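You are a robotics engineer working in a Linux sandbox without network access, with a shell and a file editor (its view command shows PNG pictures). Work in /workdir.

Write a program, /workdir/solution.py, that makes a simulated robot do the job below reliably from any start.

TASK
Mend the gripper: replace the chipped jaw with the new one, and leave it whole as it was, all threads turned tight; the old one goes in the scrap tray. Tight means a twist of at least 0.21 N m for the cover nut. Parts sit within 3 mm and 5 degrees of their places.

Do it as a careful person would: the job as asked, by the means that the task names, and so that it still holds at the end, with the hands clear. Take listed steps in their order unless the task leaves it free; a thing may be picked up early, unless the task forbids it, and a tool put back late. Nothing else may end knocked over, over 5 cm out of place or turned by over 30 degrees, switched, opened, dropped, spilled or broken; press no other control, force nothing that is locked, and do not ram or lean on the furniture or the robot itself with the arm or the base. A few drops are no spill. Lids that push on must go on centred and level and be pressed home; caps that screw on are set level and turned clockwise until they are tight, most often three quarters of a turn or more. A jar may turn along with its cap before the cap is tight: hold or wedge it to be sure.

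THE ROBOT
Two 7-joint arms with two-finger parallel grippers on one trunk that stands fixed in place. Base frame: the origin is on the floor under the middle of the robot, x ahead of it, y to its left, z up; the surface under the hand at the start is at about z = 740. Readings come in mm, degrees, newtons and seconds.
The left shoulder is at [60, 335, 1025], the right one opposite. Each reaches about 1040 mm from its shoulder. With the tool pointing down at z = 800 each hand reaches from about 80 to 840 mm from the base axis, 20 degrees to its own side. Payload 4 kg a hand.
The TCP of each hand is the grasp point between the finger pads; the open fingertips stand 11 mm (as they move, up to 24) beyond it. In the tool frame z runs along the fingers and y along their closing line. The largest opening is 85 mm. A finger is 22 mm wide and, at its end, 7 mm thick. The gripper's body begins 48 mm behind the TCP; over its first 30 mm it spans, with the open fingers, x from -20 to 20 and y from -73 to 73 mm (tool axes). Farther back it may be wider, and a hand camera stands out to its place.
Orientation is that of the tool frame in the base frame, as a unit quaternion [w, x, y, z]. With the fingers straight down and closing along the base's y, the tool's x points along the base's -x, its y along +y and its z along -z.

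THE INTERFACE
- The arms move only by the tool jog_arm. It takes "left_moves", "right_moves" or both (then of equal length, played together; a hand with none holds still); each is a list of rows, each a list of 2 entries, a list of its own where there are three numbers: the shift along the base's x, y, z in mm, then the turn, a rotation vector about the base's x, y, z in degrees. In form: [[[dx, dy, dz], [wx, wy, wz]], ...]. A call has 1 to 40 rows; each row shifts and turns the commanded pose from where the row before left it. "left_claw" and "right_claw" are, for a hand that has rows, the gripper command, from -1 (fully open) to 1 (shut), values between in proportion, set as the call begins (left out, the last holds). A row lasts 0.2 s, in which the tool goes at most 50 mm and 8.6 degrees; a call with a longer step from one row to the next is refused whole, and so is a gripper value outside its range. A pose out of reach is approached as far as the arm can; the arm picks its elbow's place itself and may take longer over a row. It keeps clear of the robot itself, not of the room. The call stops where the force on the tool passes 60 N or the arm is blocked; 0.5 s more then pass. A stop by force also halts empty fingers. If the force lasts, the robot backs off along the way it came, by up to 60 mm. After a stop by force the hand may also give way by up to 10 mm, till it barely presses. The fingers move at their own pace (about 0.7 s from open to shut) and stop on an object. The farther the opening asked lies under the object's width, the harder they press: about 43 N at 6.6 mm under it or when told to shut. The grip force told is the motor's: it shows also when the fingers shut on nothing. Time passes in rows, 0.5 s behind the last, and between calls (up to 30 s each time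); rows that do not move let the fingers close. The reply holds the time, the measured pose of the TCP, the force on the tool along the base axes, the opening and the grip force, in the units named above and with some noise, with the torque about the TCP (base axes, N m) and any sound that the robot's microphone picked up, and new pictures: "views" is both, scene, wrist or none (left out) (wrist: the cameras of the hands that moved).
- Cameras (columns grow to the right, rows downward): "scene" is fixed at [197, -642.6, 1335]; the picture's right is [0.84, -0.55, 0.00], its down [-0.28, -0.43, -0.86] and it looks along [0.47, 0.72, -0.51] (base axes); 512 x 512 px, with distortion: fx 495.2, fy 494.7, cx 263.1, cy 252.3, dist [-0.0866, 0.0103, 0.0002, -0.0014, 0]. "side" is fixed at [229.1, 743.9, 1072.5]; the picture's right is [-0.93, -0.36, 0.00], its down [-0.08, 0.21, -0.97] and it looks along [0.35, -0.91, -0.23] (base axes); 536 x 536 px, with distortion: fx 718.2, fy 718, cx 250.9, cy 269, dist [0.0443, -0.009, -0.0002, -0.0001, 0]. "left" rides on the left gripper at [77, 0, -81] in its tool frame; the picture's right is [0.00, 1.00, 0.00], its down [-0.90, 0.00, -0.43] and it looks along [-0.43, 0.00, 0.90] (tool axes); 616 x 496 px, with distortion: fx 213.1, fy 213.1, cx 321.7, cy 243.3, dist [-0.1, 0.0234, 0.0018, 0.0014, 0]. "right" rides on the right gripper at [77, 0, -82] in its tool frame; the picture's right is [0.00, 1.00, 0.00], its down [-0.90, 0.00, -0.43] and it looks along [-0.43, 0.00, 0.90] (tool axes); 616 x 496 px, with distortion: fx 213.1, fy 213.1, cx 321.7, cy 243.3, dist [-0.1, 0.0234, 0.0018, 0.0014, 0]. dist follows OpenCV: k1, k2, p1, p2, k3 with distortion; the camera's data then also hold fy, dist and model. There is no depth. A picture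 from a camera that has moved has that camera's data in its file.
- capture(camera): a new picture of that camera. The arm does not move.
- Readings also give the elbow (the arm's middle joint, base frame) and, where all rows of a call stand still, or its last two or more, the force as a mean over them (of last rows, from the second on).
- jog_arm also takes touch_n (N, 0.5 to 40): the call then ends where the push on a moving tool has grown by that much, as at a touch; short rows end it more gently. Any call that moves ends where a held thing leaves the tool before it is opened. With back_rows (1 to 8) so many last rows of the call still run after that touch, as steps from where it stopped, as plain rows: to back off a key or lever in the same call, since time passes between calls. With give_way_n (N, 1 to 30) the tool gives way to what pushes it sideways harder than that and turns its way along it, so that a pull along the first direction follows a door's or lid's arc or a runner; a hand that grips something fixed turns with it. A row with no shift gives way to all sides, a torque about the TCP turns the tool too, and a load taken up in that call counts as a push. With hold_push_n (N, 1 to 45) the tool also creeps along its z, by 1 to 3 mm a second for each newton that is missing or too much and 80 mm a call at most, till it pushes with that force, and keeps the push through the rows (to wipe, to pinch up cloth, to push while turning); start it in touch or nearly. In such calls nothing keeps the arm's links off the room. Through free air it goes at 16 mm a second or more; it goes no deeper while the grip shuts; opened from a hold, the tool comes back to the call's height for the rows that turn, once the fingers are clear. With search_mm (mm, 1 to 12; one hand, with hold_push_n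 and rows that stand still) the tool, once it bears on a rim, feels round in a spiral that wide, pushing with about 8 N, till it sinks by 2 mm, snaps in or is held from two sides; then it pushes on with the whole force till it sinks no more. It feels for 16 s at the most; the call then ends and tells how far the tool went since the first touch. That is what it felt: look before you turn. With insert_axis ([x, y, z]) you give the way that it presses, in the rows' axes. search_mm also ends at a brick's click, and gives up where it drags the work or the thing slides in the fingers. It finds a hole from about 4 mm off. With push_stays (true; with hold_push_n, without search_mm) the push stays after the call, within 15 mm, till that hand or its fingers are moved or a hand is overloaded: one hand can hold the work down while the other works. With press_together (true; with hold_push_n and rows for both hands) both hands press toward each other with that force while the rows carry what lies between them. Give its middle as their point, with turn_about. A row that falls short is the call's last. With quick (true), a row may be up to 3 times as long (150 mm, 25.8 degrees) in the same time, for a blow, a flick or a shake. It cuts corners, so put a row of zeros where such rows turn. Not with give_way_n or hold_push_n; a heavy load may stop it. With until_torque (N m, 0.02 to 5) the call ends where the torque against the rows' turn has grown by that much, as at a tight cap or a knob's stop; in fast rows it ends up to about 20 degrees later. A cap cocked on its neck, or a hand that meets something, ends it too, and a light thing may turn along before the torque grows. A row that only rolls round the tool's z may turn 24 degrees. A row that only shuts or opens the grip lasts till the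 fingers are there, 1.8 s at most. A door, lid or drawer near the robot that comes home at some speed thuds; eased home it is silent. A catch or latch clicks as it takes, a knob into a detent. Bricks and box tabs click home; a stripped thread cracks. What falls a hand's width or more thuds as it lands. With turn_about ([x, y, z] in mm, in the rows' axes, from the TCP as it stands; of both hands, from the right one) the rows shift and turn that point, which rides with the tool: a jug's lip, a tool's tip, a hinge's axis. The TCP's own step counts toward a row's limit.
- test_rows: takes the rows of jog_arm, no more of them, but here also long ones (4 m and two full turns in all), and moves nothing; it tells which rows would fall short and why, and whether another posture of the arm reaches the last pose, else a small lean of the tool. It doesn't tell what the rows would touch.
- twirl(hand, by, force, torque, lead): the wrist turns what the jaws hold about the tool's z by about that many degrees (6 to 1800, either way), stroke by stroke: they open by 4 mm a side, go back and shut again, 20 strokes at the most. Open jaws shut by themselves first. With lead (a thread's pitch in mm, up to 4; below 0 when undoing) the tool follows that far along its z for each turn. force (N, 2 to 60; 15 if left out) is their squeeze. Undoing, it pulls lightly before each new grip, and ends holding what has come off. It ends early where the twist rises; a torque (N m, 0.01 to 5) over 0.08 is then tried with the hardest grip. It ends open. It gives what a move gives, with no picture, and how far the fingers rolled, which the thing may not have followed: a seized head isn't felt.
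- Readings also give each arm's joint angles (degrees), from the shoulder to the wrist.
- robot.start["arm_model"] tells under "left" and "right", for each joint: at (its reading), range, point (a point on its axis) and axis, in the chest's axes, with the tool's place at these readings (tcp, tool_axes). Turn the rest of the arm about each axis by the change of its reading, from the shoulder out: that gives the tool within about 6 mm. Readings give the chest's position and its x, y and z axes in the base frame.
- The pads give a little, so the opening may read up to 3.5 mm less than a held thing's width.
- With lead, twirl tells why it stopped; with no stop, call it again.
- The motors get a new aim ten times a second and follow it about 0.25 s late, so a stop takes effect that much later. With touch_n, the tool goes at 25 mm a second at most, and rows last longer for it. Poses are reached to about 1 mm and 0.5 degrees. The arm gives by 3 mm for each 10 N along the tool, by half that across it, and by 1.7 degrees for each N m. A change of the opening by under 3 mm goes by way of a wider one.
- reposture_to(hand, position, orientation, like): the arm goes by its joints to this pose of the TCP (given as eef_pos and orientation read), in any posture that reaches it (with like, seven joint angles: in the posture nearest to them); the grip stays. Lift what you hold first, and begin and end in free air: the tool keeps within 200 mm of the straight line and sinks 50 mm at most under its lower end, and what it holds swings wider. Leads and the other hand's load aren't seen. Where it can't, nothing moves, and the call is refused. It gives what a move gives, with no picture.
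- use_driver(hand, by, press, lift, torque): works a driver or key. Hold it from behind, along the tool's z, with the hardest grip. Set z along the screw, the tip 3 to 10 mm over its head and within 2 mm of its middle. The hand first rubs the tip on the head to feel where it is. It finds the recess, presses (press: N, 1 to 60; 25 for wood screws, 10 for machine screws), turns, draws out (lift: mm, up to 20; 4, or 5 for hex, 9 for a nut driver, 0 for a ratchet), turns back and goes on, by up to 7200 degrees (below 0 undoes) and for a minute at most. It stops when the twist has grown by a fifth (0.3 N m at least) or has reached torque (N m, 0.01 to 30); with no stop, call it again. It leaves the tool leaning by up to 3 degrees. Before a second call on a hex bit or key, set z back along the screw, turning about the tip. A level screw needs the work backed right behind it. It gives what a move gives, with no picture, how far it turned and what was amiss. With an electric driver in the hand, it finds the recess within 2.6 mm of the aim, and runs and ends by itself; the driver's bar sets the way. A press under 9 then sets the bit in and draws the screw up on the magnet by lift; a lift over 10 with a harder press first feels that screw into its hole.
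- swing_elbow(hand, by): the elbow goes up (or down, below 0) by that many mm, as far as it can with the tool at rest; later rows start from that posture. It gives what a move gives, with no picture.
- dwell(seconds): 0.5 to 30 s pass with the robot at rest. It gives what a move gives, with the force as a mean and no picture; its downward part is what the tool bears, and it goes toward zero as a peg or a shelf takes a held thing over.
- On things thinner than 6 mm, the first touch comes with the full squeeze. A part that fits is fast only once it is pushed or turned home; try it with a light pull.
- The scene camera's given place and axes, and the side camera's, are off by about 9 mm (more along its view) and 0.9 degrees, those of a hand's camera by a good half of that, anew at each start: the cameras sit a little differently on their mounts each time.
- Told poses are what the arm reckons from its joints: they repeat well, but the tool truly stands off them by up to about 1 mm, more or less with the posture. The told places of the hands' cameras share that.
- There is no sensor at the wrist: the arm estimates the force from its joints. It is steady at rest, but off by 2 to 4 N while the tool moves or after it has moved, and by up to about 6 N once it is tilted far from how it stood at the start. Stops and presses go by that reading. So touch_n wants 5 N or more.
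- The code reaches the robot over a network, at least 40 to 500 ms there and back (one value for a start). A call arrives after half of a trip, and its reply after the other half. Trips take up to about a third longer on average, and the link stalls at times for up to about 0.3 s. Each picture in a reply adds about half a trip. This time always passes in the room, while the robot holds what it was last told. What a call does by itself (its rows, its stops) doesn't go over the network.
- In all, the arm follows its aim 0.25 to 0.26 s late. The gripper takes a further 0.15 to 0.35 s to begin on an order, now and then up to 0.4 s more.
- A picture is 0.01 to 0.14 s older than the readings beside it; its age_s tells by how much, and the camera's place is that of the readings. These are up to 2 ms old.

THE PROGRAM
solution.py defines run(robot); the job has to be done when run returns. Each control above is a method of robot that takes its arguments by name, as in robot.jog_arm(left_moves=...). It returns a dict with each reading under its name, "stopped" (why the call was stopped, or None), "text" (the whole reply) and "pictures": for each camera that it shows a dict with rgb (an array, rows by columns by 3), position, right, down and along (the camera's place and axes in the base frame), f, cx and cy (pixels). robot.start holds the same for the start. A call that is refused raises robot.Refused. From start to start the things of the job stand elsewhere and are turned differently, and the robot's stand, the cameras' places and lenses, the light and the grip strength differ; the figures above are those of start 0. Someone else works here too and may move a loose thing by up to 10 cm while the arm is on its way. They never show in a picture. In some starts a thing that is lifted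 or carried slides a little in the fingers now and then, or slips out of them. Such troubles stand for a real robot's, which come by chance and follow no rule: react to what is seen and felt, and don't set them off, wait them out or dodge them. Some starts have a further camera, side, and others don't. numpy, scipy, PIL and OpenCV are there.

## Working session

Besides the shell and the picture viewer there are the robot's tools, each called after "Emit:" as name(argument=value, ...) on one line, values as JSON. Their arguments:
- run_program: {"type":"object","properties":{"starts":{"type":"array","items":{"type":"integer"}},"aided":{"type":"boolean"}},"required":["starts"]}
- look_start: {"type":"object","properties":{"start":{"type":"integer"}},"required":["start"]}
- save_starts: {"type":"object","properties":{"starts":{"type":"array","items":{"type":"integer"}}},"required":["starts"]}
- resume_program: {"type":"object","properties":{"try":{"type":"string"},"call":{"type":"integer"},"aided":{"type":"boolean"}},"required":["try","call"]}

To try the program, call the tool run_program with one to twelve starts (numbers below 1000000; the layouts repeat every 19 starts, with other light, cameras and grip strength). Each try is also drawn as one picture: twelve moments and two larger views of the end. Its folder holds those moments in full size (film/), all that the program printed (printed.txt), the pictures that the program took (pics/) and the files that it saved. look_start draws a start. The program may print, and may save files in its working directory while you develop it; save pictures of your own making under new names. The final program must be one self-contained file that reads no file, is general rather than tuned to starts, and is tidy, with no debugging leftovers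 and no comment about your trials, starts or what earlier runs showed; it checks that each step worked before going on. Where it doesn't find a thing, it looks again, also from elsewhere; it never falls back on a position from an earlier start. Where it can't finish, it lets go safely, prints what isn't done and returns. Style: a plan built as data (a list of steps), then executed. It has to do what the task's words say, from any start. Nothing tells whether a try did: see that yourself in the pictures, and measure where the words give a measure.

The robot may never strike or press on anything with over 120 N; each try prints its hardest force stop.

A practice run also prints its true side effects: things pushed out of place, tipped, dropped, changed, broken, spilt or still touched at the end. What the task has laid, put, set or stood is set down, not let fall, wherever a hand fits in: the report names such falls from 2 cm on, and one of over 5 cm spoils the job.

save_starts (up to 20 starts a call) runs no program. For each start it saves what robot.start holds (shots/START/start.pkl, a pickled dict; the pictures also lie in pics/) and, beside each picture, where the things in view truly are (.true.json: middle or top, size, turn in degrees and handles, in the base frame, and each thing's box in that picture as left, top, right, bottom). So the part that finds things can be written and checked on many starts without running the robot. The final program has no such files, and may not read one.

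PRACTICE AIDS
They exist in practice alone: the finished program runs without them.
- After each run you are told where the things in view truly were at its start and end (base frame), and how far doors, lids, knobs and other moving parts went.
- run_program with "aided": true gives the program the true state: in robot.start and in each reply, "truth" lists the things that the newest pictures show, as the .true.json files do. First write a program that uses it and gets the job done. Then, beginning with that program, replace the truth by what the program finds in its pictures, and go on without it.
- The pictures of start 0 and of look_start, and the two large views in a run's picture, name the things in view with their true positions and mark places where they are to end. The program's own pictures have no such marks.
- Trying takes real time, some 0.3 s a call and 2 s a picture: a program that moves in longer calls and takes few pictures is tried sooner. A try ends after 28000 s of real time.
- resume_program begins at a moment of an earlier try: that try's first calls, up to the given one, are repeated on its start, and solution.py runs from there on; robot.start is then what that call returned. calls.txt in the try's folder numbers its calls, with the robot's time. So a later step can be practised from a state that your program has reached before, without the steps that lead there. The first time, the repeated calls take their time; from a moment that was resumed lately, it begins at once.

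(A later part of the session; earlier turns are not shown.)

```bash
cd /workdir; wc -l runs/010_start1/log.txt; grep -v "thread True" runs/010_start1/log.txt | sed 's/stopped in row \([0-9]*\) (right hand): the force on the tool changed.*/touch row \1/' | grep -v "touch_n.*w 2[89]\.. | touch row [123]" | cut -c1-190 | head -150
```

```text
378 runs/010_start1/log.txt
[7 10s 11r]   likeness 0.39 [1, 2, 3] [ 596.8 -104.6  736.5] h-89.7 l0.0
[7 10s 13r]   likeness 0.07 [1, 2, 3] [ 606.7 -118.6  740.5] h161.8 l0.0
[7 10s 14r]   likeness 0.06 [1, 2, 3] [873.7 -37.9 739.3] h86.8 l0.0
[19 36s 37r]   likeness 0.62 [4, 5, 6, 7, 8, 9] [590.5 -99.9 739.7] h-90.3 l0.0
[19 36s 39r]   likeness 0.50 [1, 2, 3] [900.3   7.9 739.6] h-165.3 l0.0
[19 36s 40r]   likeness 0.44 [1, 2, 3] [612.5 200.3 739.1] h89.3 l0.0
[19 36s 42r]   likeness 0.51 [1, 2, 3] [ 468.1 -181.5  740.2] h85.2 l0.0
[19 36s 42r]  mount [ 2.6 -2.8 -6.1] h0.6 l0.3 {'housing': '[590.5 -99.9 739.7] h-90.3 l0.0', 'leaflet': '[900.3   7.9 739.6] h-165.3 l0.0', 'tray': '[612.5 200.3 739.1] h89.3 l0.0', 'new ja
[23 54s 52r]   likeness 0.69 [10, 11] [546.5 -99.9 819.3] h-90.2 l0.6
[23 54s 52r]  LOCATED first nut [546.4 -99.8 819.7] h-90.3 l0.0 ERR [ 0.4  0.2 -0.3] yaw -0.3 tilt 0
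[24 54s 53r]  WAY first nut bench grip [-0.   0.  31.6] h120.0 l180.0 29 goal [470.5 -39.9 739.7] h-90.3 l0.0 [(0, 4), (0, -6)]
[26 59s 55r]  likeness 0.55 [12] [ 547.1 -100.   819.7] h-90.4 l0.0
[39 87s 82r]   jog_arm ['touch_n'] [546.1, -99.8, 853.2] F [-3.0, 0.9, -0.8] T [-0.14, 0.14, 0.06] w 30.1 | touch row 3
[39 87s 82r]  thread False 0.0 [-3.0, 0.9, -0.8] 30.1
[40 88s 84r]  jog_arm ['touch_n'] [546.2, -99.8, 853.6] F [-1.1, 1.2, -1.1] T [-0.15, 0.46, 0.09] w 29.5 | touch row 4
[40 88s 84r]  PRINT Trying again: the arm stopped on its way (touch row 4
[42 91s 87r]  jog_arm [] [550.1, -99.2, 880.0] F [1.4, 0.1, -1.0] T [-0.08, 0.19, 0.01] w 0.0 | stopped in row 5 (right hand): the held thing left the tool; the commanded pose is now the mea
[43 93s 89r]  jog_arm ['touch_n'] [550.6, -99.3, 865.2] F [0.3, -2.0, 0.0] T [0.2, 0.09, 0.06] w 0.0 | touch row 8
[48 103s 96r]   likeness 0.65 [13, 14] [ 546.6 -100.   820.7] h-90.9 l0.5
[48 103s 96r]  LOCATED first nut [546.5 -99.9 819.7] h-90.3 l0.0 ERR [ 0.5  0.1 -1.3] yaw -71.3 tilt 0
[49 103s 97r]  WAY first nut bench grip [-0.   0.  31.6] h120.0 l180.0 29 goal [470.5 -39.9 739.7] h-90.3 l0.0 [(0, 4), (0, -6)]
[51 109s 100r]  likeness 0.55 [15] [ 546.4 -100.7  819.7] h-90.3 l0.0
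[58 124s 114r]  thread False 0.0 [-3.4, 0.9, -1.3] 28.8
[59 125s 116r]  jog_arm ['touch_n'] [545.1, -99.0, 851.3] F [-2.3, 0.7, -2.3] T [0.15, 0.44, 0.02] w 28.8 | touch row 4
[59 125s 116r]  PRINT Trying again: the arm stopped on its way (touch row 4
[61 129s 121r]  jog_arm [] [550.6, -98.6, 912.3] F [1.6, -1.3, -0.1] T [0.11, 0.38, 0.07] w 0.0 | stopped in row 11 (right hand): the held thing left the tool; the commanded pose is now the 
[62 134s 125r]  jog_arm ['touch_n'] [549.7, -98.4, 865.8] F [1.1, -0.8, 0.7] T [0.04, 0.22, -0.02] w 0.0 | touch row 21
[67 146s 132r]   likeness 0.67 [16, 17] [546.3 -99.7 821.1] h21.5 l1.1
[67 146s 132r]  LOCATED first nut [546.4 -99.8 819.7] h-90.3 l0.0 ERR [ 0.4  0.2 -2.3] yaw 119.7 tilt 0
[68 146s 133r]  WAY first nut bench grip [-0.   0.  31.6] h120.0 l180.0 29 goal [470.5 -39.9 739.7] h-90.3 l0.0 [(0, 4), (0, -6)]
[70 151s 136r]  likeness 0.54 [18] [ 546.3 -100.1  819.7] h-90.3 l0.0
[77 165s 147r]  thread False 0.0 [0.1, 1.9, -1.3] 29.5
[78 167s 148r]  jog_arm ['touch_n'] [545.3, -99.0, 852.1] F [1.4, 2.1, -0.6] T [0.07, 0.3, 0.05] w 29.5 | touch row 4
[78 167s 148r]  PRINT Trying again: the arm stopped on its way (touch row 4
[80 169s 150r]  jog_arm [] [547.6, -100.5, 891.7] F [1.9, -0.4, 0.1] T [-0.05, 0.31, -0.07] w 0.0 | stopped in row 5 (right hand): the held thing left the tool; the commanded pose is now the
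[81 173s 152r]  jog_arm ['touch_n'] [547.5, -100.9, 866.2] F [1.1, -1.2, 0.1] T [0.08, 0.26, 0.04] w 0.0 | touch row 13
[86 183s 160r]   likeness 0.68 [19, 20] [ 546.6 -100.1  821.6] h-90.6 l0.2
[86 183s 160r]  LOCATED first nut [ 546.5 -100.1  819.7] h-90.3 l0.0 ERR [ 0.5 -0.1 -2.3] yaw -108.3 tilt 0
[87 183s 160r]  WAY first nut bench grip [-0.   0.  31.6] h120.0 l180.0 29 goal [470.5 -39.9 739.7] h-90.3 l0.0 [(0, 4), (0, -6)]
[89 188s 163r]  likeness 0.50 [21] [ 545.8 -100.9  819.7] h-90.3 l0.0
[96 203s 176r]  thread False 0.0 [-0.4, 1.6, 0.3] 28.4
[97 205s 177r]  jog_arm ['touch_n'] [544.7, -98.7, 852.3] F [-0.9, 2.5, 0.7] T [-0.12, 0.25, 0.05] w 28.4 | touch row 4
[97 205s 177r]  PRINT Trying again: the arm stopped on its way (touch row 4
[99 209s 181r]  jog_arm [] [548.5, -98.5, 911.4] F [2.3, -2.3, -0.5] T [0.42, 0.43, -0.03] w 0.0 | stopped in row 11 (right hand): the held thing left the tool; the commanded pose is now the
[100 214s 184r]  jog_arm ['touch_n'] [547.9, -98.9, 866.7] F [0.5, 0.1, -0.1] T [-0.03, 0.14, 0.11] w 0.0 | touch row 21
[105 225s 192r]   likeness 0.70 [22, 23] [546.  -99.9 822.2] h21.4 l1.3
[105 225s 192r]  LOCATED first nut [546.2 -99.9 822.2] h-90.3 l0.0 ERR [ 0.2  0.1 -0.8] yaw 83.7 tilt 0
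[106 225s 193r]  WAY first nut bench grip [-0.   0.  31.6] h120.0 l180.0 29 goal [470.5 -39.9 739.7] h-90.3 l0.0 [(0, 4), (0, -6)]
[108 230s 196r]  likeness 0.55 [24] [546.4 -99.9 822.2] h-90.4 l0.0
[115 244s 205r]  thread False 0.0 [0.7, -1.1, -3.8] 29.5
[116 245s 206r]  jog_arm ['touch_n'] [546.2, -99.6, 855.8] F [1.5, -0.8, -1.0] T [-0.12, 0.48, -0.15] w 29.5 | touch row 4
[116 245s 206r]  PRINT Trying again: the arm stopped on its way (touch row 4
[118 248s 209r]  jog_arm [] [547.8, -100.3, 880.2] F [1.1, -1.0, -1.0] T [0.1, 0.23, 0.11] w 0.0 | stopped in row 7 (right hand): the held thing left the tool; the commanded pose is now the 
[119 251s 211r]  jog_arm ['touch_n'] [547.2, -100.2, 867.3] F [1.8, 0.5, 1.8] T [-0.09, 0.42, -0.02] w 0.0 | touch row 7
[124 261s 218r]   likeness 0.68 [25, 26] [ 546.6 -100.1  822.9] h-90.8 l0.7
[124 261s 218r]  LOCATED first nut [ 546.5 -100.   822.9] h-90.3 l0.0 ERR [ 0.5 -0.  -0.1] yaw -129.3 tilt 0
[125 261s 218r]  WAY first nut bench grip [-0.   0.  31.6] h120.0 l180.0 29 goal [470.5 -39.9 739.7] h-90.3 l0.0 [(0, 4), (0, -6)]
[127 266s 221r]  likeness 0.51 [27] [546.6 -99.9 822.9] h-90.4 l0.0
[134 280s 230r]   jog_arm ['touch_n'] [545.6, -99.5, 855.0] F [-2.9, 0.8, -0.4] T [-0.13, 0.23, -0.03] w 30.1 | touch row 3
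[134 280s 230r]  thread False 0.0 [-2.9, 0.8, -0.4] 30.1
[135 281s 232r]  jog_arm ['touch_n'] [546.1, -99.6, 857.2] F [-2.8, -0.5, 0.1] T [-0.07, 0.39, -0.01] w 30.1 | touch row 4
[135 281s 232r]  PRINT Trying again: the arm stopped on its way (touch row 4
[137 284s 233r]  jog_arm [] [549.2, -100.7, 879.6] F [2.7, -0.3, -0.3] T [0.0, 0.39, -0.09] w 0.0 | stopped in row 4 (right hand): the held thing left the tool; the commanded pose is now the
[138 286s 234r]  jog_arm ['touch_n'] [548.6, -101.0, 867.9] F [0.8, -0.8, 1.7] T [-0.04, 0.2, 0.05] w 0.0 | touch row 7
[143 296s 241r]   likeness 0.69 [28, 29] [ 546.6 -100.1  823.5] h-90.9 l0.6
[143 296s 241r]  LOCATED first nut [ 546.5 -100.1  823.5] h-90.3 l0.0 ERR [ 0.5 -0.1 -0.5] yaw 0.7 tilt 0
[144 296s 241r]  WAY first nut bench grip [-0.   0.  31.6] h120.0 l180.0 29 goal [470.5 -39.9 739.7] h-90.3 l0.0 [(0, 4), (0, -6)]
[146 301s 244r]  likeness 0.56 [30] [ 546.6 -100.1  823.5] h-90.4 l0.0
[153 315s 254r]  thread False 0.0 [0.8, 1.3, -2.0] 28.8
[154 317s 255r]  jog_arm ['touch_n'] [545.8, -99.6, 856.3] F [2.2, 1.1, -1.5] T [0.03, 0.53, 0.17] w 28.4 | touch row 4
[154 317s 255r]  PRINT Trying again: the arm stopped on its way (touch row 4
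[156 320s 257r]  jog_arm [] [548.6, -100.0, 882.9] F [0.1, -1.3, -0.6] T [0.15, 0.03, -0.01] w 0.0 | stopped in row 6 (right hand): the held thing left the tool; the commanded pose is now th
[157 322s 259r]  jog_arm ['touch_n'] [547.8, -99.9, 868.4] F [1.9, -2.5, 0.6] T [0.34, 0.45, 0.1] w 0.0 | touch row 8
[162 332s 266r]   likeness 0.68 [31, 32] [546.5 -99.9 824.1] h-90.3 l0.5
[162 332s 266r]  LOCATED first nut [546.4 -99.9 824.1] h-90.3 l0.0 ERR [ 0.4  0.1 -0.9] yaw 151.7 tilt 0
[163 332s 267r]  WAY first nut bench grip [-0.   0.  31.6] h120.0 l180.0 29 goal [470.5 -39.9 739.7] h-90.3 l0.0 [(0, 4), (0, -6)]
[165 337s 270r]  likeness 0.55 [33] [ 546.7 -100.1  824.1] h-90.3 l0.0
[172 351s 279r]  thread False 0.1 [0.5, -1.3, -3.0] 29.5
[173 352s 280r]  jog_arm ['touch_n'] [545.7, -99.5, 857.6] F [1.6, -1.0, -0.5] T [0.22, 0.59, 0.04] w 29.2 | touch row 4
[173 352s 280r]  PRINT Trying again: the arm stopped on its way (touch row 4
[175 355s 282r]  jog_arm [] [546.8, -101.1, 880.8] F [1.5, -1.0, -0.6] T [0.15, 0.23, 0.07] w 0.0 | stopped in row 6 (right hand): the held thing left the tool; the commanded pose is now the
[176 357s 283r]  jog_arm ['touch_n'] [546.4, -101.0, 869.2] F [2.2, -0.9, 1.1] T [0.15, 0.32, 0.12] w 0.0 | touch row 8
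[181 367s 290r]   likeness 0.68 [34, 35] [ 546.7 -100.   824.8] h-90.4 l0.5
[181 367s 290r]  LOCATED first nut [546.6 -99.9 824.8] h-90.3 l0.0 ERR [ 0.6  0.1 -0.2] yaw -63.3 tilt 0
[182 367s 290r]  WAY first nut bench grip [-0.   0.  31.6] h120.0 l180.0 29 goal [470.5 -39.9 739.7] h-90.3 l0.0 [(0, 4), (0, -6)]
[184 373s 294r]  likeness 0.51 [36] [546.7 -99.9 824.8] h-90.4 l0.0
[191 386s 302r]  thread False 0.0 [-1.2, 1.0, -3.8] 29.5
[192 388s 303r]  jog_arm ['touch_n'] [546.1, -99.7, 861.8] F [-0.7, 0.6, -1.9] T [0.04, 0.18, -0.03] w 28.4 | touch row 5
[192 388s 303r]  PRINT Trying again: the arm stopped on its way (touch row 5
[193 389s 304r]  jog_arm [] [545.9, -99.7, 882.1] F [2.2, -0.4, -0.8] T [0.09, 0.33, 0.05] w 0.0 | stopped in row 3 (right hand): the held thing left the tool; the commanded pose is now the 
[194 392s 305r]  jog_arm ['touch_n'] [546.0, -99.2, 869.6] F [1.4, 0.3, 0.7] T [0.04, 0.19, 0.06] w 0.0 | touch row 8
[199 402s 312r]   likeness 0.68 [37, 38] [ 546.7 -100.   825.4] h21.2 l0.7
[199 402s 312r]  LOCATED first nut [ 546.6 -100.   825.4] h-90.3 l0.0 ERR [ 0.6  0.  -0.6] yaw 56.7 tilt 0
[200 402s 313r]  WAY first nut bench grip [-0.   0.  31.6] h120.0 l180.0 29 goal [470.5 -39.9 739.7] h-90.3 l0.0 [(0, 4), (0, -6)]
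[202 408s 315r]  likeness 0.52 [39] [ 546.7 -100.1  825.4] h-90.3 l0.0
[209 421s 323r]  thread False 4.7 [1.3, -1.0, -2.5] 30.1
[211 423s 325r]  hold was [ 0.   0.  31.6] h120.0 l180.0 ERR [-1.1  1.1  0. ] yaw -62.3 tilt 0 w 30.1
[211 423s 325r]  hold now [ 0.5 -0.2 29.8] h120.0 l176.9 ERR [-1.2  0.9  1.8] yaw -62.2 tilt 0
[215 434s 334r]   jog_arm ['touch_n'] [471.6, -40.4, 771.5] F [2.2, 0.6, 0.5] T [0.01, 0.4, 0.02] w 30.1 | touch row 8
[215 434s 334r]  LOWERED first nut True [-0.  -1.   2.1]
[221 448s 342r]   likeness 0.76 [41, 42] [470.1 -41.7 739.4] h-90.2 l0.2
[221 448s 342r]  LOCATED first nut [470.1 -41.7 739.7] h-90.3 l0.0 ERR [ 0.1  0.3 -0.3] yaw -62.3 tilt 0
[225 457s 348r]   likeness 0.68 [43, 44] [ 634.1 -100.1  819.7] h-90.4 l0.6
[225 457s 348r]  LOCATED second nut [ 634.2 -100.1  819.7] h-90.3 l0.0 ERR [ 0.2 -0.1 -0.3] yaw -0.3 tilt 0
[226 457s 348r]  WAY second nut bench grip [-0.   0.  31.6] h120.0 l180.0 29 goal [ 610.5 -239.9  739.7] h-90.3 l0.0 [(0, 7), (0, 20)]
[228 462s 351r]  likeness 0.62 [45] [634.8 -99.9 819.7] h-90.3 l0.0
[235 476s 365r]  thread False 0.1 [0.6, 0.2, -0.6] 28.8
[236 478s 367r]  jog_arm ['touch_n'] [634.3, -99.9, 851.3] F [1.1, -0.5, -0.3] T [0.07, 0.48, -0.02] w 28.8 | touch row 4
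[236 478s 367r]  PRINT Trying again: the arm stopped on its way (touch row 4
[238 482s 372r]  jog_arm [] [640.0, -97.3, 915.6] F [1.3, -1.5, -2.9] T [0.18, 0.22, 0.0] w 0.0 | stopped in row 10 (right hand): the held thing left the tool; the commanded pose is now the 
[239 487s 375r]  jog_arm ['touch_n'] [639.4, -97.3, 864.4] F [1.1, -0.4, -0.5] T [0.06, 0.3, 0.04] w 0.0 | touch row 23
[244 498s 382r]   likeness 0.68 [46, 47] [ 634.1 -100.2  819.8] h17.2 l1.0
[244 498s 382r]  LOCATED second nut [ 634.2 -100.1  819.7] h-90.3 l0.0 ERR [ 0.2 -0.1 -0.3] yaw -173.3 tilt 0
[245 498s 383r]  WAY second nut bench grip [-0.   0.  31.6] h120.0 l180.0 29 goal [ 610.5 -239.9  739.7] h-90.3 l0.0 [(0, 7), (0, 20)]
[247 503s 386r]  likeness 0.64 [48] [ 634.5 -100.1  819.7] h-90.4 l0.0
[254 518s 398r]  thread False 0.0 [-1.4, 0.4, -1.6] 28.8
[255 519s 400r]  jog_arm ['touch_n'] [633.4, -99.1, 852.4] F [0.7, 0.6, -2.1] T [0.11, 0.31, -0.08] w 28.8 | touch row 5
[255 519s 400r]  PRINT Trying again: the arm stopped on its way (touch row 5
[257 522s 404r]  jog_arm [] [635.4, -100.4, 901.9] F [0.4, -0.9, -0.7] T [0.06, 0.14, 0.1] w 0.0 | stopped in row 8 (right hand): the held thing left the tool; the commanded pose is now the 
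[258 527s 406r]  jog_arm ['touch_n'] [635.6, -99.5, 865.0] F [0.9, -1.2, 0.0] T [0.21, 0.2, -0.02] w 0.0 | touch row 18
[263 538s 413r]   likeness 0.70 [49, 50] [ 634.3 -100.1  820.1] h-90.4 l0.7
[263 538s 413r]  LOCATED second nut [ 634.4 -100.   819.7] h-90.3 l0.0 ERR [ 0.4 -0.  -1.3] yaw -7.3 tilt 0
[264 538s 414r]  WAY second nut bench grip [-0.   0.  31.6] h120.0 l180.0 29 goal [ 610.5 -239.9  739.7] h-90.3 l0.0 [(0, 7), (0, 20)]
[266 543s 417r]  likeness 0.64 [51] [ 633.8 -100.3  819.7] h-90.3 l0.0
[291 597s 457r]   jog_arm ['touch_n'] [633.4, -99.3, 855.0] F [3.5, 2.5, -1.8] T [0.1, 0.35, 0.02] w 30.1 | touch row 3
[291 597s 457r]  thread False 0.0 [3.5, 2.5, -1.8] 30.1
[292 599s 458r]  jog_arm ['touch_n'] [633.5, -99.3, 855.4] F [4.4, 3.7, -3.1] T [0.01, 0.48, 0.03] w 30.1 | touch row 4
[292 599s 458r]  PRINT Trying again: the arm stopped on its way (touch row 4
[294 602s 461r]  jog_arm [] [635.3, -100.6, 887.7] F [2.9, -0.6, -2.3] T [0.07, 0.49, 0.1] w 0.0 | stopped in row 7 (right hand): the held thing left the tool; the commanded pose is now the 
[295 605s 463r]  jog_arm ['touch_n'] [635.9, -100.8, 867.4] F [2.2, -0.6, 0.4] T [-0.04, 0.33, -0.04] w 0.0 | touch row 11
[300 615s 471r]   likeness 0.70 [52, 53] [ 634.2 -100.1  822.4] h-90.3 l1.0
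[300 615s 471r]  LOCATED second nut [ 634.4 -100.   822.4] h-90.3 l0.0 ERR [ 0.4  0.  -0.6] yaw -158.3 tilt 0
[301 615s 471r]  WAY second nut bench grip [-0.   0.  31.6] h120.0 l180.0 29 goal [ 610.5 -239.9  739.7] h-90.3 l0.0 [(0, 7), (0, 20)]
[303 621s 475r]  likeness 0.65 [54] [ 634.2 -100.5  822.4] h-90.3 l0.0
[310 635s 483r]   jog_arm ['touch_n'] [633.6, -99.2, 855.1] F [1.7, 3.4, -2.4] T [-0.21, 0.32, 0.06] w 30.1 | touch row 3
[310 635s 483r]  thread False 0.0 [1.7, 3.4, -2.4] 30.1
[311 637s 484r]  jog_arm ['touch_n'] [633.6, -99.3, 855.3] F [2.5, 3.4, -2.6] T [-0.1, 0.34, -0.03] w 30.1 | touch row 4
[311 637s 484r]  PRINT Trying again: the arm stopped on its way (touch row 4
[313 641s 487r]  jog_arm [] [635.8, -100.8, 894.8] F [1.3, -0.1, -1.4] T [-0.07, 0.2, 0.02] w 0.0 | stopped in row 11 (right hand): the held thing left the tool; the commanded pose is now th
[314 644s 488r]  jog_arm ['touch_n'] [635.2, -99.8, 867.8] F [1.7, -1.0, 0.4] T [0.08, 0.34, 0.01] w 0.0 | touch row 14
[319 655s 496r]   likeness 0.67 [55, 56] [ 634.  -100.1  823.4] h-90.4 l0.5
[319 655s 496r]  LOCATED second nut [ 634.1 -100.   823.4] h-90.3 l0.0 ERR [ 0.1 -0.  -0.6] yaw 31.7 tilt 0
[320 655s 496r]  WAY second nut bench grip [-0.   0.  31.6] h120.0 l180.0 29 goal [ 610.5 -239.9  739.7] h-90.3 l0.0 [(0, 7), (0, 20)]
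[322 661s 499r]  likeness 0.64 [57] [ 634.4 -100.2  823.4] h-90.4 l0.0
[347 715s 533r]  thread False 4.3 [1.1, -1.1, -2.8] 29.5
[349 716s 534r]  hold was [ 0.   0.  31.6] h120.0 l180.0 ERR [-0.1  1.3  0.7] yaw -60.5 tilt 0 w 29.5
[349 716s 535r]  hold now [ 0.7  0.1 30.9] h120.0 l177.2 ERR [-0.2  1.5  1.3] yaw -60.4 tilt 0
[353 730s 545r]   jog_arm ['touch_n'] [612.1, -239.2, 772.1] F [1.4, -2.9, -0.3] T [0.39, 0.48, -0.03] w 29.5 | touch row 9
[353 730s 545r]  LOWERED second nut True [0.9 0.1 1.5]
[359 743s 554r]   likeness 0.79 [59, 60] [ 611.4 -240.1  739.8] h-89.8 l0.2
```

```bash
cd /workdir; cat > dev/lg.sh <<'E'
#!/bin/sh
# usage: lg.sh run from_call [to_call]
awk -F'[[ ]' -v a=$2 -v b=${3:-99999} '!/^\[/ || ($2>=a && $2<=b)' /workdir/runs/$1/log.txt | grep -v "thread True" | sed 's/stopped in row \([0-9]*\) (right hand): the force on the tool changed.*/touch row \1/; s/  */ /g; s/ [0-9]*s [0-9]*r\]/]/; s/stopped in row [0-9]* (right hand): //' | cut -c1-200
E
chmod +x dev/lg.sh; dev/lg.sh 010_start1 360; tail -1 runs/010_start1/log.txt
```

```text
[363] likeness 0.64 [61, 62] [589.8 -99.4 811.4] h-90.4 l0.2
[363] LOCATED cover [589.8 -99.4 811.7] h-90.4 l0.0 ERR [-0.2 0.6 -0.3] yaw -0.4 tilt 0
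[364] WAY cover bench grip [-0. 0. 33.6] h150.0 l180.0 28 goal [350.5 -99.9 739.7] h-90.4 l0.0 [(0, 36), (0, 21)]
[366] likeness 0.58 [63] [590.2 -99.4 811.7] h-90.2 l0.0
[370] hold was [ 0. -0. 33.6] h150.0 l180.0 ERR [0.4 0.6 0.4] yaw -0.1 tilt 0 w 26.8
[370] hold now [-0.2 0.8 33.5] h150.3 l179.7 ERR [0.9 0.1 0.5] yaw -0.4 tilt 0
[374] jog_arm ['touch_n'] [350.5, -98.8, 773.7] F [2.1, -1.2, -2.5] T [0.13, 0.39, 0.01] w 26.8 | touch row 9
[374] LOWERED cover True [0.3 0.6 0.5]
[380] likeness 0.64 [65, 66] [351.1 -99.4 739.8] h-90.8 l0.0
[380] LOCATED cover [351.1 -99.4 739.7] h-90.8 l0.0 ERR [ 0.1 0.6 -0.3] yaw 0.2 tilt 0
[384] likeness 0.40 [67, 68] [ 591.4 -102. 773.6] h-87.8 l3.6
[384] SEARCH wedge [590.5 -99.9 801.7]
[390] likeness 0.47 [69, 70, 71] [ 586.2 -102. 774.2] h88.1 l6.6
[390] LOCATED wedge [ 586.2 -102. 774.2] h88.1 l6.6 ERR [-0.9 -0.6 0.1] yaw 178.1 tilt 0
[391] WAY wedge bench grip [ 0. -0. 68.2] h-0.0 l180.0 14 goal [490.5 40.1 739.7] h88.1 l0.0 [(7, 64), (0, 47)]
[393] likeness 0.25 [72] [ 587.4 -102.6 773.6] h87.5 l5.6
[397] hold was [ 0. -0. 68.2] h-0.0 l180.0 ERR [-0.8 -1.9 0.3] yaw 177.4 tilt 2 w 14.0
[397] hold now [-3. 0.1 67.9] h0.0 l173.9 ERR [-0.6 -1.9 0.5] yaw 177.8 tilt 2
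[401] jog_arm ['touch_n'] [491.4, 35.8, 808.4] F [1.1, -1.0, -0.4] T [0.03, 0.23, -0.08] w 14.0 | touch row 9
[401] LOWERED wedge True [ 1. -0.1 0.9]
[407] likeness 0.04 [74, 75] [490.3 41.2 740.5] h88.3 l0.8
[407] SEARCH wedge [491.6 40. 768.6]
[413] likeness 0.48 [76, 77, 78] [499.7 43.9 752.6] h1.7 l92.7
[413] LOCATED wedge [499.7 43.9 752.6] h1.7 l92.7 ERR [ 0.5 1. -0.8] yaw 179.7 tilt 90
[414] WAY wedge open grip [ 0.4 16.1 8.2] h-58.2 l87.3 19 goal [448.9 68.1 753.5] h3.4 l92.7 [(0, 50), (0, 46)]
[416] likeness 0.45 [79] [499.6 43.6 752.9] h1.9 l93.7
[420] hold was [ 9. -0.7 15.7] h88.3 l87.3 ERR [-0.6 3.6 -1.7] yaw -178.9 tilt 91 w 12.1
[420] hold now [ 9. -0.4 14.2] h88.8 l89.6 ERR [-0.5 3.6 1. ] yaw -179.4 tilt 91
[423] jog_arm ['touch_n'] [450.1, 59.2, 768.1] F [2.6, -1.3, 0.6] T [0.2, 0.56, 0.05] w 11.5 | touch row 8
[423] LOWERED wedge True [0.4 0.7 0.8]
[429] likeness 0.45 [81, 82] [450.1 66.6 752.5] h2.5 l90.9
[429] LOCATED wedge [450.1 66.6 752.5] h2.5 l90.9 ERR [0.3 0.6 0. ] yaw -179.5 tilt 90
[430] WAY wedge bench grip [ 0. 17.4 62.2] h-90.0 l125.0 14 goal [510.5 60.1 739.7] h62.5 l0.0 [(36, -129), (55, -70)]
[432] likeness 0.02 [83] [450.2 66.1 753.3] h2.3 l90.7
[432] PRINT Trying again: the wedge is no longer where it was.
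[437] likeness 0.00 [84, 85] [449.2 65.2 753.2] h3.4 l91.3
[437] SEARCH wedge [451.3 38.6 752. ]
[449] likeness 0.53 [89, 90, 91] [442.6 120.3 751.8] h-1.6 l90.0
[449] LOCATED wedge [442.6 120.3 751.8] h-1.6 l90.0 ERR [-0.2 0.3 -0.2] yaw 178.4 tilt 90
[450] WAY wedge bench grip [ 0. 15. 65.] h-90.0 l135.0 14 goal [450.5 80.1 739.7] h28.4 l0.0 [(45, -137), (45, -110)]
[453] likeness 0.65 [92] [442.2 120.2 750.8] h-0.6 l88.0
[457] hold was [-35.4 -0. 56.5] h-90.0 l135.0 ERR [ 0.1 -0.2 0.1] yaw 179.4 tilt 90 w 14.0
[457] hold now [-35.5 0.1 56.5] h-90.0 l134.4 ERR [-0. -0.2 -0.1] yaw 179.4 tilt 90
[461] jog_arm ['touch_n'] [442.8, 95.0, 805.0] F [4.1, 0.6, -2.1] T [-0.4, 0.34, -0.45] w 14.0 | touch row 9
[461] LOWERED wedge True [0.1 1.1 0.5]
[467] likeness 0.52 [94, 95] [450.6 80.3 740.5] h28.5 l1.3
[467] LOCATED wedge [450.1 80.5 739.7] h28.5 l0.0 ERR [ 0.1 0.5 -0.3] yaw 179.5 tilt 0
[471] likeness 0.42 [96, 97] [612.3 200.9 737.7] h89.4 l0.9
[471] LOCATED tray [612.2 200.7 739.7] h89.4 l0.0 ERR [2.2 0.7 0.2] yaw 179.4 tilt 0
[475] likeness 0.60 [98, 99] [ 590.1 -135.7 791.3] h-89.7 l1.5
[475] LOCATED chipped jaw [ 590.3 -134.8 791.7] h-89.7 l0.0 ERR [ 0.3 0.2 -0.3] yaw 0.3 tilt 0
[476] WAY chipped jaw tray grip [13.5 0. 59. ] h180.0 l172.0 20 goal [600. 176.8 743.7] h-119.7 l0.0 [(8, 71), (8, 17)]
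[478] likeness 0.54 [100] [ 590.5 -134.8 791.7] h-90.0 l0.0
[482] hold was [ 5.2 0. 60.3] h180.0 l172.0 ERR [-0.4 -0.1 -0.3] yaw 0.2 tilt 0 w 20.0
[482] hold now [ 5.1 0.5 61.7] h-179.8 l172.4 ERR [ 0.2 -0.2 -1.8] yaw 0.1 tilt 0
[486] hold was [ 5.1 0.5 61.7] h-179.8 l172.4 ERR [-0.4 0.2 -1.4] yaw 0.1 tilt 0 w 20.0
[486] hold now [ 5.1 0.7 61.7] h-179.7 l172.4 ERR [-0.3 0. -1.5] yaw -0.1 tilt 0
[486] likeness 0.35 [102] [610.4 199.7 739.7] h89.6 l0.0
[486] realign tray [610.4 199.7 739.7] h89.6 l0.0
[488] LOWERED chipped jaw True [ 0.7 1.1 -1.6]
[494] likeness 0.42 [103, 104] [610.8 200.2 740. ] h89.4 l1.3
[494] LOCATED tray [610.8 200.2 740. ] h89.4 l1.3 ERR [0.4 0.1 0.5] yaw 179.4 tilt 0
[498] likeness 0.60 [105, 106] [599.1 177.4 742.4] h-119.9 l0.3
[498] LOCATED chipped jaw [599. 177.3 742.3] h-119.9 l0.0 ERR [-0. 0.3 -1.6] yaw -0.9 tilt 0
[502] likeness 0.71 [107, 108] [ 469. -181.6 739.2] h83.1 l0.3
[502] LOCATED new jaw [ 469. -181.8 739.7] h83.1 l0.0 ERR [ 1. 0.2 -0.3] yaw 0.1 tilt 0
[503] WAY new jaw seat grip [12. -0. 59.1] h-0.0 l180.0 20 goal [ 590.3 -134.3 791.7] h-90.3 l0.0 [(0, 61), (0, -110)]
[505] likeness 0.67 [109] [ 468.8 -182. 739.7] h82.3 l0.0
[509] hold was [-12. 0. 59.1] h-0.0 l180.0 ERR [-0.2 0.7 -0.7] yaw -0.7 tilt 0 w 20.0
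[509] hold now [-11.3 0.3 58.8] h0.6 l178.7 ERR [ 0.2 0.4 -0.5] yaw -1.3 tilt 0
[513] hold was [-11.3 0.3 58.8] h0.6 l178.7 ERR [-0.7 0.3 0. ] yaw -0.7 tilt 1 w 20.0
[513] hold now [-11.9 -0.2 58.9] h-0.2 l179.6 ERR [-0.1 0.3 -0. ] yaw 0.0 tilt 1
[513] likeness 0.59 [111] [590.6 -99.9 739.7] h-90.3 l0.0
[513] realign housing [590.6 -99.9 739.7] h-90.3 l0.0
[515] jog_arm ['touch_n'] [590.1, -147.3, 850.6] F [0.5, -0.8, -3.2] T [0.08, 0.3, 0.12] w 20.0 | touch row 13
[515] LOWERED new jaw True [ 0.1 -0.9 0.1]
[521] likeness 0.72 [112, 113] [ 590.8 -135.7 791.5] h-90.1 l0.3
[521] LOCATED new jaw [ 590.8 -135.5 791.7] h-90.1 l0.0 ERR [ 0.8 0.5 -0.3] yaw -0.1 tilt 0
[525] likeness 0.77 [114, 115] [590.5 -64.8 791.6] h90.2 l0.4
[525] LOCATED good jaw [590.4 -65. 791.7] h90.2 l0.0 ERR [ 0.4 -0. -0.3] yaw 0.2 tilt 0
[529] likeness 0.52 [116, 117] [450.3 80.6 739.9] h28.4 l0.7
[529] LOCATED wedge [450. 80.7 739.7] h28.4 l0.0 ERR [-0. 0.7 -0.3] yaw 179.4 tilt 0
[530] WAY wedge seat grip [ 0. -0. 65.2] h-30.0 l180.0 14 goal [590.6 -99.9 773.7] h89.7 l0.0 [(0, -48), (0, 36)]
[532] likeness 0.39 [118] [449.9 80.7 739.7] h28.6 l0.0
[536] hold was [ 0. -0. 65.2] h-30.0 l180.0 ERR [ 0.8 0.2 -0.3] yaw 179.3 tilt 1 w 14.0
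[536] hold now [-0.3 0.2 64.9] h-30.0 l179.6 ERR [ 0.6 -0.1 -0. ] yaw 179.3 tilt 1
[540] hold was [-0.3 0.2 64.9] h-30.0 l179.6 ERR [ 0.3 0.5 -0.3] yaw 179.9 tilt 1 w 14.0
[540] hold now [-0.1 0.3 64.9] h-29.9 l179.6 ERR [ 0.3 0.4 -0.3] yaw 179.8 tilt 1
[540] likeness 0.70 [120] [ 590.5 -100. 739.7] h-90.3 l0.0
[540] realign housing [ 590.5 -100. 739.7] h-90.3 l0.0
[542] jog_arm ['touch_n'] [590.4, -99.0, 838.5] F [1.7, -0.9, -2.1] T [0.05, 0.34, 0.15] w 14.0 | touch row 20
[542] LOWERED wedge True [ 0.1 0.4 -0. ]
[548] likeness 0.37 [121, 122] [590.2 -99.5 773.5] h89.5 l1.0
[548] SEARCH wedge [590.6 -99.6 801.6]
[554] likeness 0.41 [123, 124, 125] [587.6 -97.4 773.3] h-89.9 l5.4
[554] LOCATED wedge [587.6 -97.4 773.3] h-89.9 l5.4 ERR [-0.2 1.2 -0.9] yaw 0.1 tilt 0
[555] WAY wedge bench grip [-0. 0. 68.2] h150.0 l180.0 14 goal [ 450.5 -180. 739.7] h-89.9 l0.0 [(5, 37), (0, 38)]
[557] likeness 0.17 [126] [588.1 -97.5 771.4] h-89.9 l4.0
[561] hold was [ 0. -0. 68.2] h150.0 l180.0 ERR [-0.8 0.8 -2.7] yaw 0.2 tilt 3 w 14.0
[561] hold now [-1.6 0.2 64.6] h150.1 l176.4 ERR [-0.3 0.7 0.8] yaw 0.3 tilt 3
[565] jog_arm ['touch_n'] [449.8, -182.2, 805.4] F [1.1, -2.1, -0.5] T [0.16, 0.35, 0.08] w 14.0 | touch row 8
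[565] LOWERED wedge True [ 1. -0.2 1.2]
[571] likeness 0.53 [128, 129] [ 452.9 -180.6 738.8] h-91.0 l1.1
[571] LOCATED wedge [ 452.6 -180.1 739.7] h-91.0 l0.0 ERR [ 0.6 -0.1 -0.3] yaw -1.0 tilt 0
[572] WAY wedge seat grip [-0. 0. 65.2] h150.0 l180.0 14 goal [ 590.5 -100. 773.7] h-90.3 l0.0 [(0, 37), (0, 36)]
[574] likeness 0.42 [130] [ 452.3 -179.8 739.7] h-91.0 l0.0
[578] hold was [ 0. -0. 65.2] h150.0 l180.0 ERR [ 0.4 0.3 -1. ] yaw -0.9 tilt 1 w 14.0
[578] hold now [ 0.6 -0.1 66.1] h150.1 l178.6 ERR [ 0.3 0.3 -1.9] yaw -1.0 tilt 1
[582] hold was [ 0.6 -0.1 66.1] h150.1 l178.6 ERR [ 0. 0.8 -1.9] yaw -1.1 tilt 1 w 14.0
[582] hold now [-0.9 0.1 65.4] h150.1 l178.5 ERR [ 0.2 0.6 -1.2] yaw -1.1 tilt 1
[582] likeness 0.69 [132] [590.4 -99.9 739.7] h-90.3 l0.0
[582] realign housing [590.4 -99.9 739.7] h-90.3 l0.0
[584] jog_arm ['touch_n'] [590.0, -101.1, 838.8] F [2.4, -0.3, 0.8] T [0.01, 0.54, -0.05] w 14.0 | touch row 21
[584] LOWERED wedge True [-0.1 -0.6 -0.2]
[590] likeness 0.38 [133, 134] [ 591.5 -102.5 773.4] h-88.8 l3.3
[590] SEARCH wedge [ 590.4 -100.5 801.4]
[596] likeness 0.49 [135, 136, 137] [ 585.7 -100.7 775.6] h89.8 l7.0
[596] LOCATED wedge [ 585.7 -100.7 775.6] h89.8 l7.0 ERR [-0.9 -0.5 1.4] yaw 179.8 tilt 0
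[597] WAY wedge bench grip [ 0. -0. 65.2] h-30.0 l180.0 14 goal [ 450.4 -179.9 739.7] h89.8 l0.0 [(7, 36), (0, 38)]
[599] likeness 0.39 [138] [ 585.4 -100.3 775.5] h89.7 l7.5
[603] hold was [ 0. -0. 65.2] h-30.0 l180.0 ERR [-0.2 -0.6 0.2] yaw 179.7 tilt 6 w 14.0
[603] hold now [ 2.7 0.6 67.6] h-30.1 l174.6 ERR [ 0.1 -0.8 -2.3] yaw 179.2 tilt 6
[607] jog_arm ['touch_n'] [451.9, -177.0, 805.5] F [1.7, 1.1, 0.3] T [-0.23, 0.28, 0.05] w 14.0 | touch row 9
[607] LOWERED wedge True [ 0.4 -0.7 -1.7]
[613] likeness 0.52 [140, 141] [ 452. -180.5 738.4] h90.7 l1.2
[613] LOCATED wedge [ 451.7 -180. 739.7] h90.7 l0.0 ERR [ 0.7 -0. -0.3] yaw -179.3 tilt 0
[614] WAY wedge seat grip [ 0. -0. 65.2] h-30.0 l180.0 14 goal [590.4 -99.9 773.7] h89.7 l0.0 [(0, 39), (0, 36)]
[616] likeness 0.42 [142] [ 451.5 -179.8 739.7] h90.0 l0.0
[620] hold was [ 0. -0. 65.2] h-30.0 l180.0 ERR [-0.3 -0.4 -1.1] yaw -179.9 tilt 1 w 14.0
[620] hold now [-2.1 0.4 64.4] h-30.0 l175.8 ERR [ 0.2 -0.6 -0.3] yaw -179.9 tilt 1
[624] hold was [-2.1 0.4 64.4] h-30.0 l175.8 ERR [ 0.7 -0.3 -0.1] yaw 179.5 tilt 5 w 14.0
[624] hold now [-2. 0.6 64.4] h-30.0 l175.9 ERR [ 0.8 -0.4 -0.1] yaw 179.6 tilt 5
[624] likeness 0.71 [144] [590.4 -99.9 739.7] h-90.4 l0.0
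[624] realign housing [590.4 -99.9 739.7] h-90.4 l0.0
[626] jog_arm ['touch_n'] [588.6, -101.8, 855.5] F [0.6, -0.3, 0.6] T [-0.05, 0.17, 0.11] w 14.0 | touch row 14
[627] jog_arm ['hold_push_n', 'search_mm', 'insert_axis'] [589.2, -103.0, 838.1] F [1.5, 1.6, 0.3] T [-0.29, 0.28, 0.04] w 14.0 | it sank and bears again, or is held from two sides; the commanded pose
[627] LOWERED wedge True [-0.3 -0.5 0.1]
[633] likeness 0.38 [145, 146] [ 590.4 -100.2 773.3] h89.2 l1.7
[633] SEARCH wedge [ 590.5 -100.7 801.8]
[639] likeness 0.49 [147, 148, 149] [ 585.7 -100.7 775. ] h89.4 l6.7
[639] LOCATED wedge [ 585.7 -100.7 775. ] h89.4 l6.7 ERR [-1. -0.6 0.8] yaw 179.4 tilt 0
[640] WAY wedge bench grip [ 0. -0. 65.2] h-0.0 l180.0 14 goal [ 450.4 -179.9 739.7] h89.4 l0.0 [(7, 66), (0, 68)]
[642] likeness 0.29 [150] [ 585.6 -100.3 774.9] h88.5 l6.5
[646] hold was [ 0. 0. 65.2] h-0.0 l180.0 ERR [-0.5 -0.7 1.8] yaw 178.5 tilt 5 w 14.0
[646] hold now [ 0.5 0.4 69.5] h-0.1 l178.9 ERR [-0.6 -0.7 -2.5] yaw 178.5 tilt 5
[650] jog_arm ['touch_n'] [449.9, -179.4, 807.0] F [2.2, -1.5, 0.4] T [0.04, 0.34, -0.09] w 14.0 | touch row 9
[650] LOWERED wedge True [-0.1 -0.4 -2.2]
[656] likeness 0.52 [152, 153] [ 451.2 -180.4 738.6] h91.4 l0.8
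[656] LOCATED wedge [ 451. -180.1 739.7] h91.4 l0.0 ERR [ 1. -0.1 -0.3] yaw -179.6 tilt 0
[657] WAY wedge seat grip [ 0. -0. 65.2] h-30.0 l180.0 14 goal [590.4 -99.9 773.7] h89.6 l0.0 [(0, 40), (0, 36)]
[659] likeness 0.43 [154] [ 450.9 -180. 739.7] h91.0 l0.0
[663] hold was [ 0. -0. 65.2] h-30.0 l180.0 ERR [-0.2 -0.1 -0.8] yaw -180.0 tilt 1 w 14.0
[663] hold now [-3. 0.5 64.4] h-30.0 l173.7 ERR [ 0.2 -0.3 -0.1] yaw -180.0 tilt 1
[667] hold was [-3. 0.5 64.4] h-30.0 l173.7 ERR [ 0.1 -0. 0.4] yaw 179.7 tilt 6 w 14.0
[667] hold now [-2.9 0.8 63.8] h-29.9 l173.8 ERR [ 0.5 -0.2 1. ] yaw 179.6 tilt 6
[667] likeness 0.69 [156] [590.4 -99.8 739.7] h-90.4 l0.0
[667] realign housing [590.4 -99.8 739.7] h-90.4 l0.0
[669] jog_arm ['touch_n'] [587.7, -103.3, 855.8] F [2.6, 0.6, 1.2] T [-0.24, 0.37, 0.15] w 14.0 | touch row 13
[670] jog_arm ['hold_push_n', 'search_mm', 'insert_axis'] [587.9, -107.6, 845.9] F [1.0, 0.2, -0.2] T [0.06, 0.23, 0.18] w 14.0 | it sank and bears again, or is held from two sides; the commanded pose
[671] jog_arm ['hold_push_n', 'search_mm', 'insert_axis'] [588.7, -104.0, 838.5] F [2.4, -0.2, 0.5] T [-0.02, 0.52, 0.04] w 14.0 | it sank and bears again, or is held from two sides; the commanded pos
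[671] LOWERED wedge True [-0.4 0.3 1.1]
[677] likeness 0.43 [157, 158] [592. -99.5 775.5] h89.4 l2.1
[677] LOCATED wedge [ 591.2 -100.1 773.7] h89.4 l0.0 ERR [ 1.2 -0.1 -0.3] yaw 179.4 tilt 0
[681] likeness 0.65 [159, 160] [350.7 -99.3 739.4] h-90.8 l0.2
[681] LOCATED cover [350.7 -99.4 739.7] h-90.8 l0.0 ERR [-0.3 0.6 -0.3] yaw 0.2 tilt 0
[682] WAY cover seat grip [-0. 0. 33.6] h150.0 l180.0 28 goal [590.4 -99.8 811.7] h-90.4 l0.0 [(0, 20), (0, 36)]
[684] likeness 0.58 [161] [350.7 -99.3 739.7] h-91.0 l0.0
[688] hold was [ 0. -0. 33.6] h150.0 l180.0 ERR [ 0.3 0.2 -0.6] yaw -0.3 tilt 0 w 27.2
[688] hold now [ 0.1 0.5 32.8] h150.1 l179.6 ERR [0.7 0. 0.2] yaw -0.4 tilt 0
[692] hold was [ 0.1 0.5 32.8] h150.1 l179.6 ERR [-0.1 -0.2 -0.2] yaw -0.3 tilt 0 w 27.2
[692] hold now [ 0.4 0.5 33. ] h150.3 l179.6 ERR [ 0.1 0. -0.4] yaw -0.6 tilt 0
[692] likeness 0.73 [163] [590.7 -99.6 739.7] h-90.2 l0.0
[692] realign housing [590.7 -99.6 739.7] h-90.2 l0.0
[694] jog_arm ['touch_n'] [590.8, -99.5, 845.1] F [1.2, 0.5, -2.2] T [-0.24, 0.35, -0.05] w 26.8 | touch row 27
[694] LOWERED cover True [0.6 0.1 0.4]
[700] likeness 0.65 [164, 165] [591.1 -99.8 811.8] h-90.5 l0.3
[700] LOCATED cover [591. -99.8 811.7] h-90.5 l0.0 ERR [-0. 0.2 -0.3] yaw -0.5 tilt 0
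[704] likeness 0.79 [166, 167] [ 611.4 -240.2 739.1] h-90.0 l0.3
[704] LOCATED second nut [ 611.4 -240.3 739.7] h-90.2 l0.0 ERR [ 0.4 -0.3 -0.3] yaw -60.2 tilt 0
[705] WAY second nut seat grip [-0. 0. 31.6] h120.0 l180.0 29 goal [634.7 -99.8 825.7] h-90.2 l0.0 [(0, 20), (0, 8)]
[707] likeness 0.60 [168] [ 611.6 -240.3 739.7] h-90.2 l0.0
[711] hold was [ 0. 0. 31.6] h120.0 l180.0 ERR [ 0.1 0.8 -0.8] yaw -59.2 tilt 1 w 29.5
[711] hold now [ 0.5 0.2 30.9] h120.0 l178.3 ERR [ 0.4 0.7 -0.1] yaw -59.2 tilt 1
[715] hold was [ 0.5 0.2 30.9] h120.0 l178.3 ERR [0.5 0.6 0.5] yaw -59.3 tilt 2 w 29.5
[715] hold now [ 0.6 0.5 31.1] h120.0 l178.2 ERR [0.8 0.3 0.3] yaw -59.3 tilt 2
[715] likeness 0.66 [170] [590. -99.8 739.7] h-90.3 l0.0
[715] realign housing [590. -99.8 739.7] h-90.3 l0.0
[717] jog_arm ['touch_n'] [634.5, -99.2, 857.4] F [1.1, 0.5, 1.0] T [-0.18, 0.12, -0.01] w 29.5 | touch row 9
[717] LOWERED second nut True [0.5 0.3 0.6]
[763] jog_arm ['until_torque'] [633.9, -98.7, 848.7] F [1.2, 0.2, 0.2] T [0.04, 0.18, -0.25] w 28.4 | the torque grew by the amount asked; the commanded pose is now the measured one []
[766] twirl ['hand', 'by', 'force', 'torque', 'lead'] [633.1, -100.1, 851.3] F [2.1, -0.6, -1.3] T [0.08, 0.26, 0.0] w 44.8 | the twist at the wrist rose to the torque asked for []
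[771] likeness 0.70 [171, 172] [ 634.1 -100.3 819.2] h-90.3 l0.9
[771] LOCATED second nut [ 634.2 -100.2 819.7] h-90.3 l0.0 ERR [ 0.2 -0.2 -0.3] yaw -26.3 tilt 0
[775] likeness 0.79 [173, 174] [470.2 -41.8 738.9] h-91.0 l0.1
[775] LOCATED first nut [470.3 -41.8 739.7] h-90.3 l0.0 ERR [ 0.3 0.2 -0.3] yaw -62.3 tilt 0
[776] WAY first nut seat grip [-0. 0. 31.6] h120.0 l180.0 29 goal [546. -99.5 825.7] h-90.3 l0.0 [(0, -6), (0, 4)]
[778] likeness 0.59 [175] [470.5 -41.5 739.7] h-90.3 l0.0
[782] hold was [ 0. 0. 31.6] h120.0 l180.0 ERR [-0.1 0.5 -0.4] yaw -61.3 tilt 0 w 30.1
[782] hold now [-0.5 0.3 31.6] h120.0 l176.9 ERR [ 0.1 0.2 -0.4] yaw -61.3 tilt 0
[786] hold was [-0.5 0.3 31.6] h120.0 l176.9 ERR [ 0.8 0.7 -0.5] yaw -61.3 tilt 3 w 30.1
[786] hold now [ 0.4 0.5 31.7] h120.0 l177.9 ERR [ 0.9 0.5 -0.7] yaw -61.2 tilt 3
[786] likeness 0.77 [177] [ 590.8 -100. 739.7] h-90.3 l0.0
[786] realign housing [ 590.8 -100. 739.7] h-90.3 l0.0
[788] jog_arm ['touch_n'] [546.8, -99.0, 857.5] F [2.2, 1.1, 0.5] T [-0.28, 0.46, -0.04] w 30.1 | touch row 9
[788] LOWERED first nut True [-0.4 -0.1 0.1]
[834] jog_arm ['until_torque'] [545.9, -99.8, 850.0] F [2.3, -1.3, -3.2] T [-0.04, 0.21, 0.19] w 28.4 | the torque grew by the amount asked; the commanded pose is now the measured one []
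[837] twirl ['hand', 'by', 'force', 'torque', 'lead'] [546.0, -99.6, 852.7] F [2.3, 0.2, -0.1] T [-0.05, 0.37, 0.11] w 44.8 | the twist at the wrist rose to the torque asked for []
[842] likeness 0.66 [178, 179] [546.5 -99.9 819.3] h-90.2 l0.6
[842] LOCATED first nut [546.4 -99.9 819.7] h-90.3 l0.0 ERR [ 0.4 0.1 -0.3] yaw -25.3 tilt 0
[843] PRINT The gripper is mended.
[843 1893s 1536r]  PRINT The gripper is mended.
```

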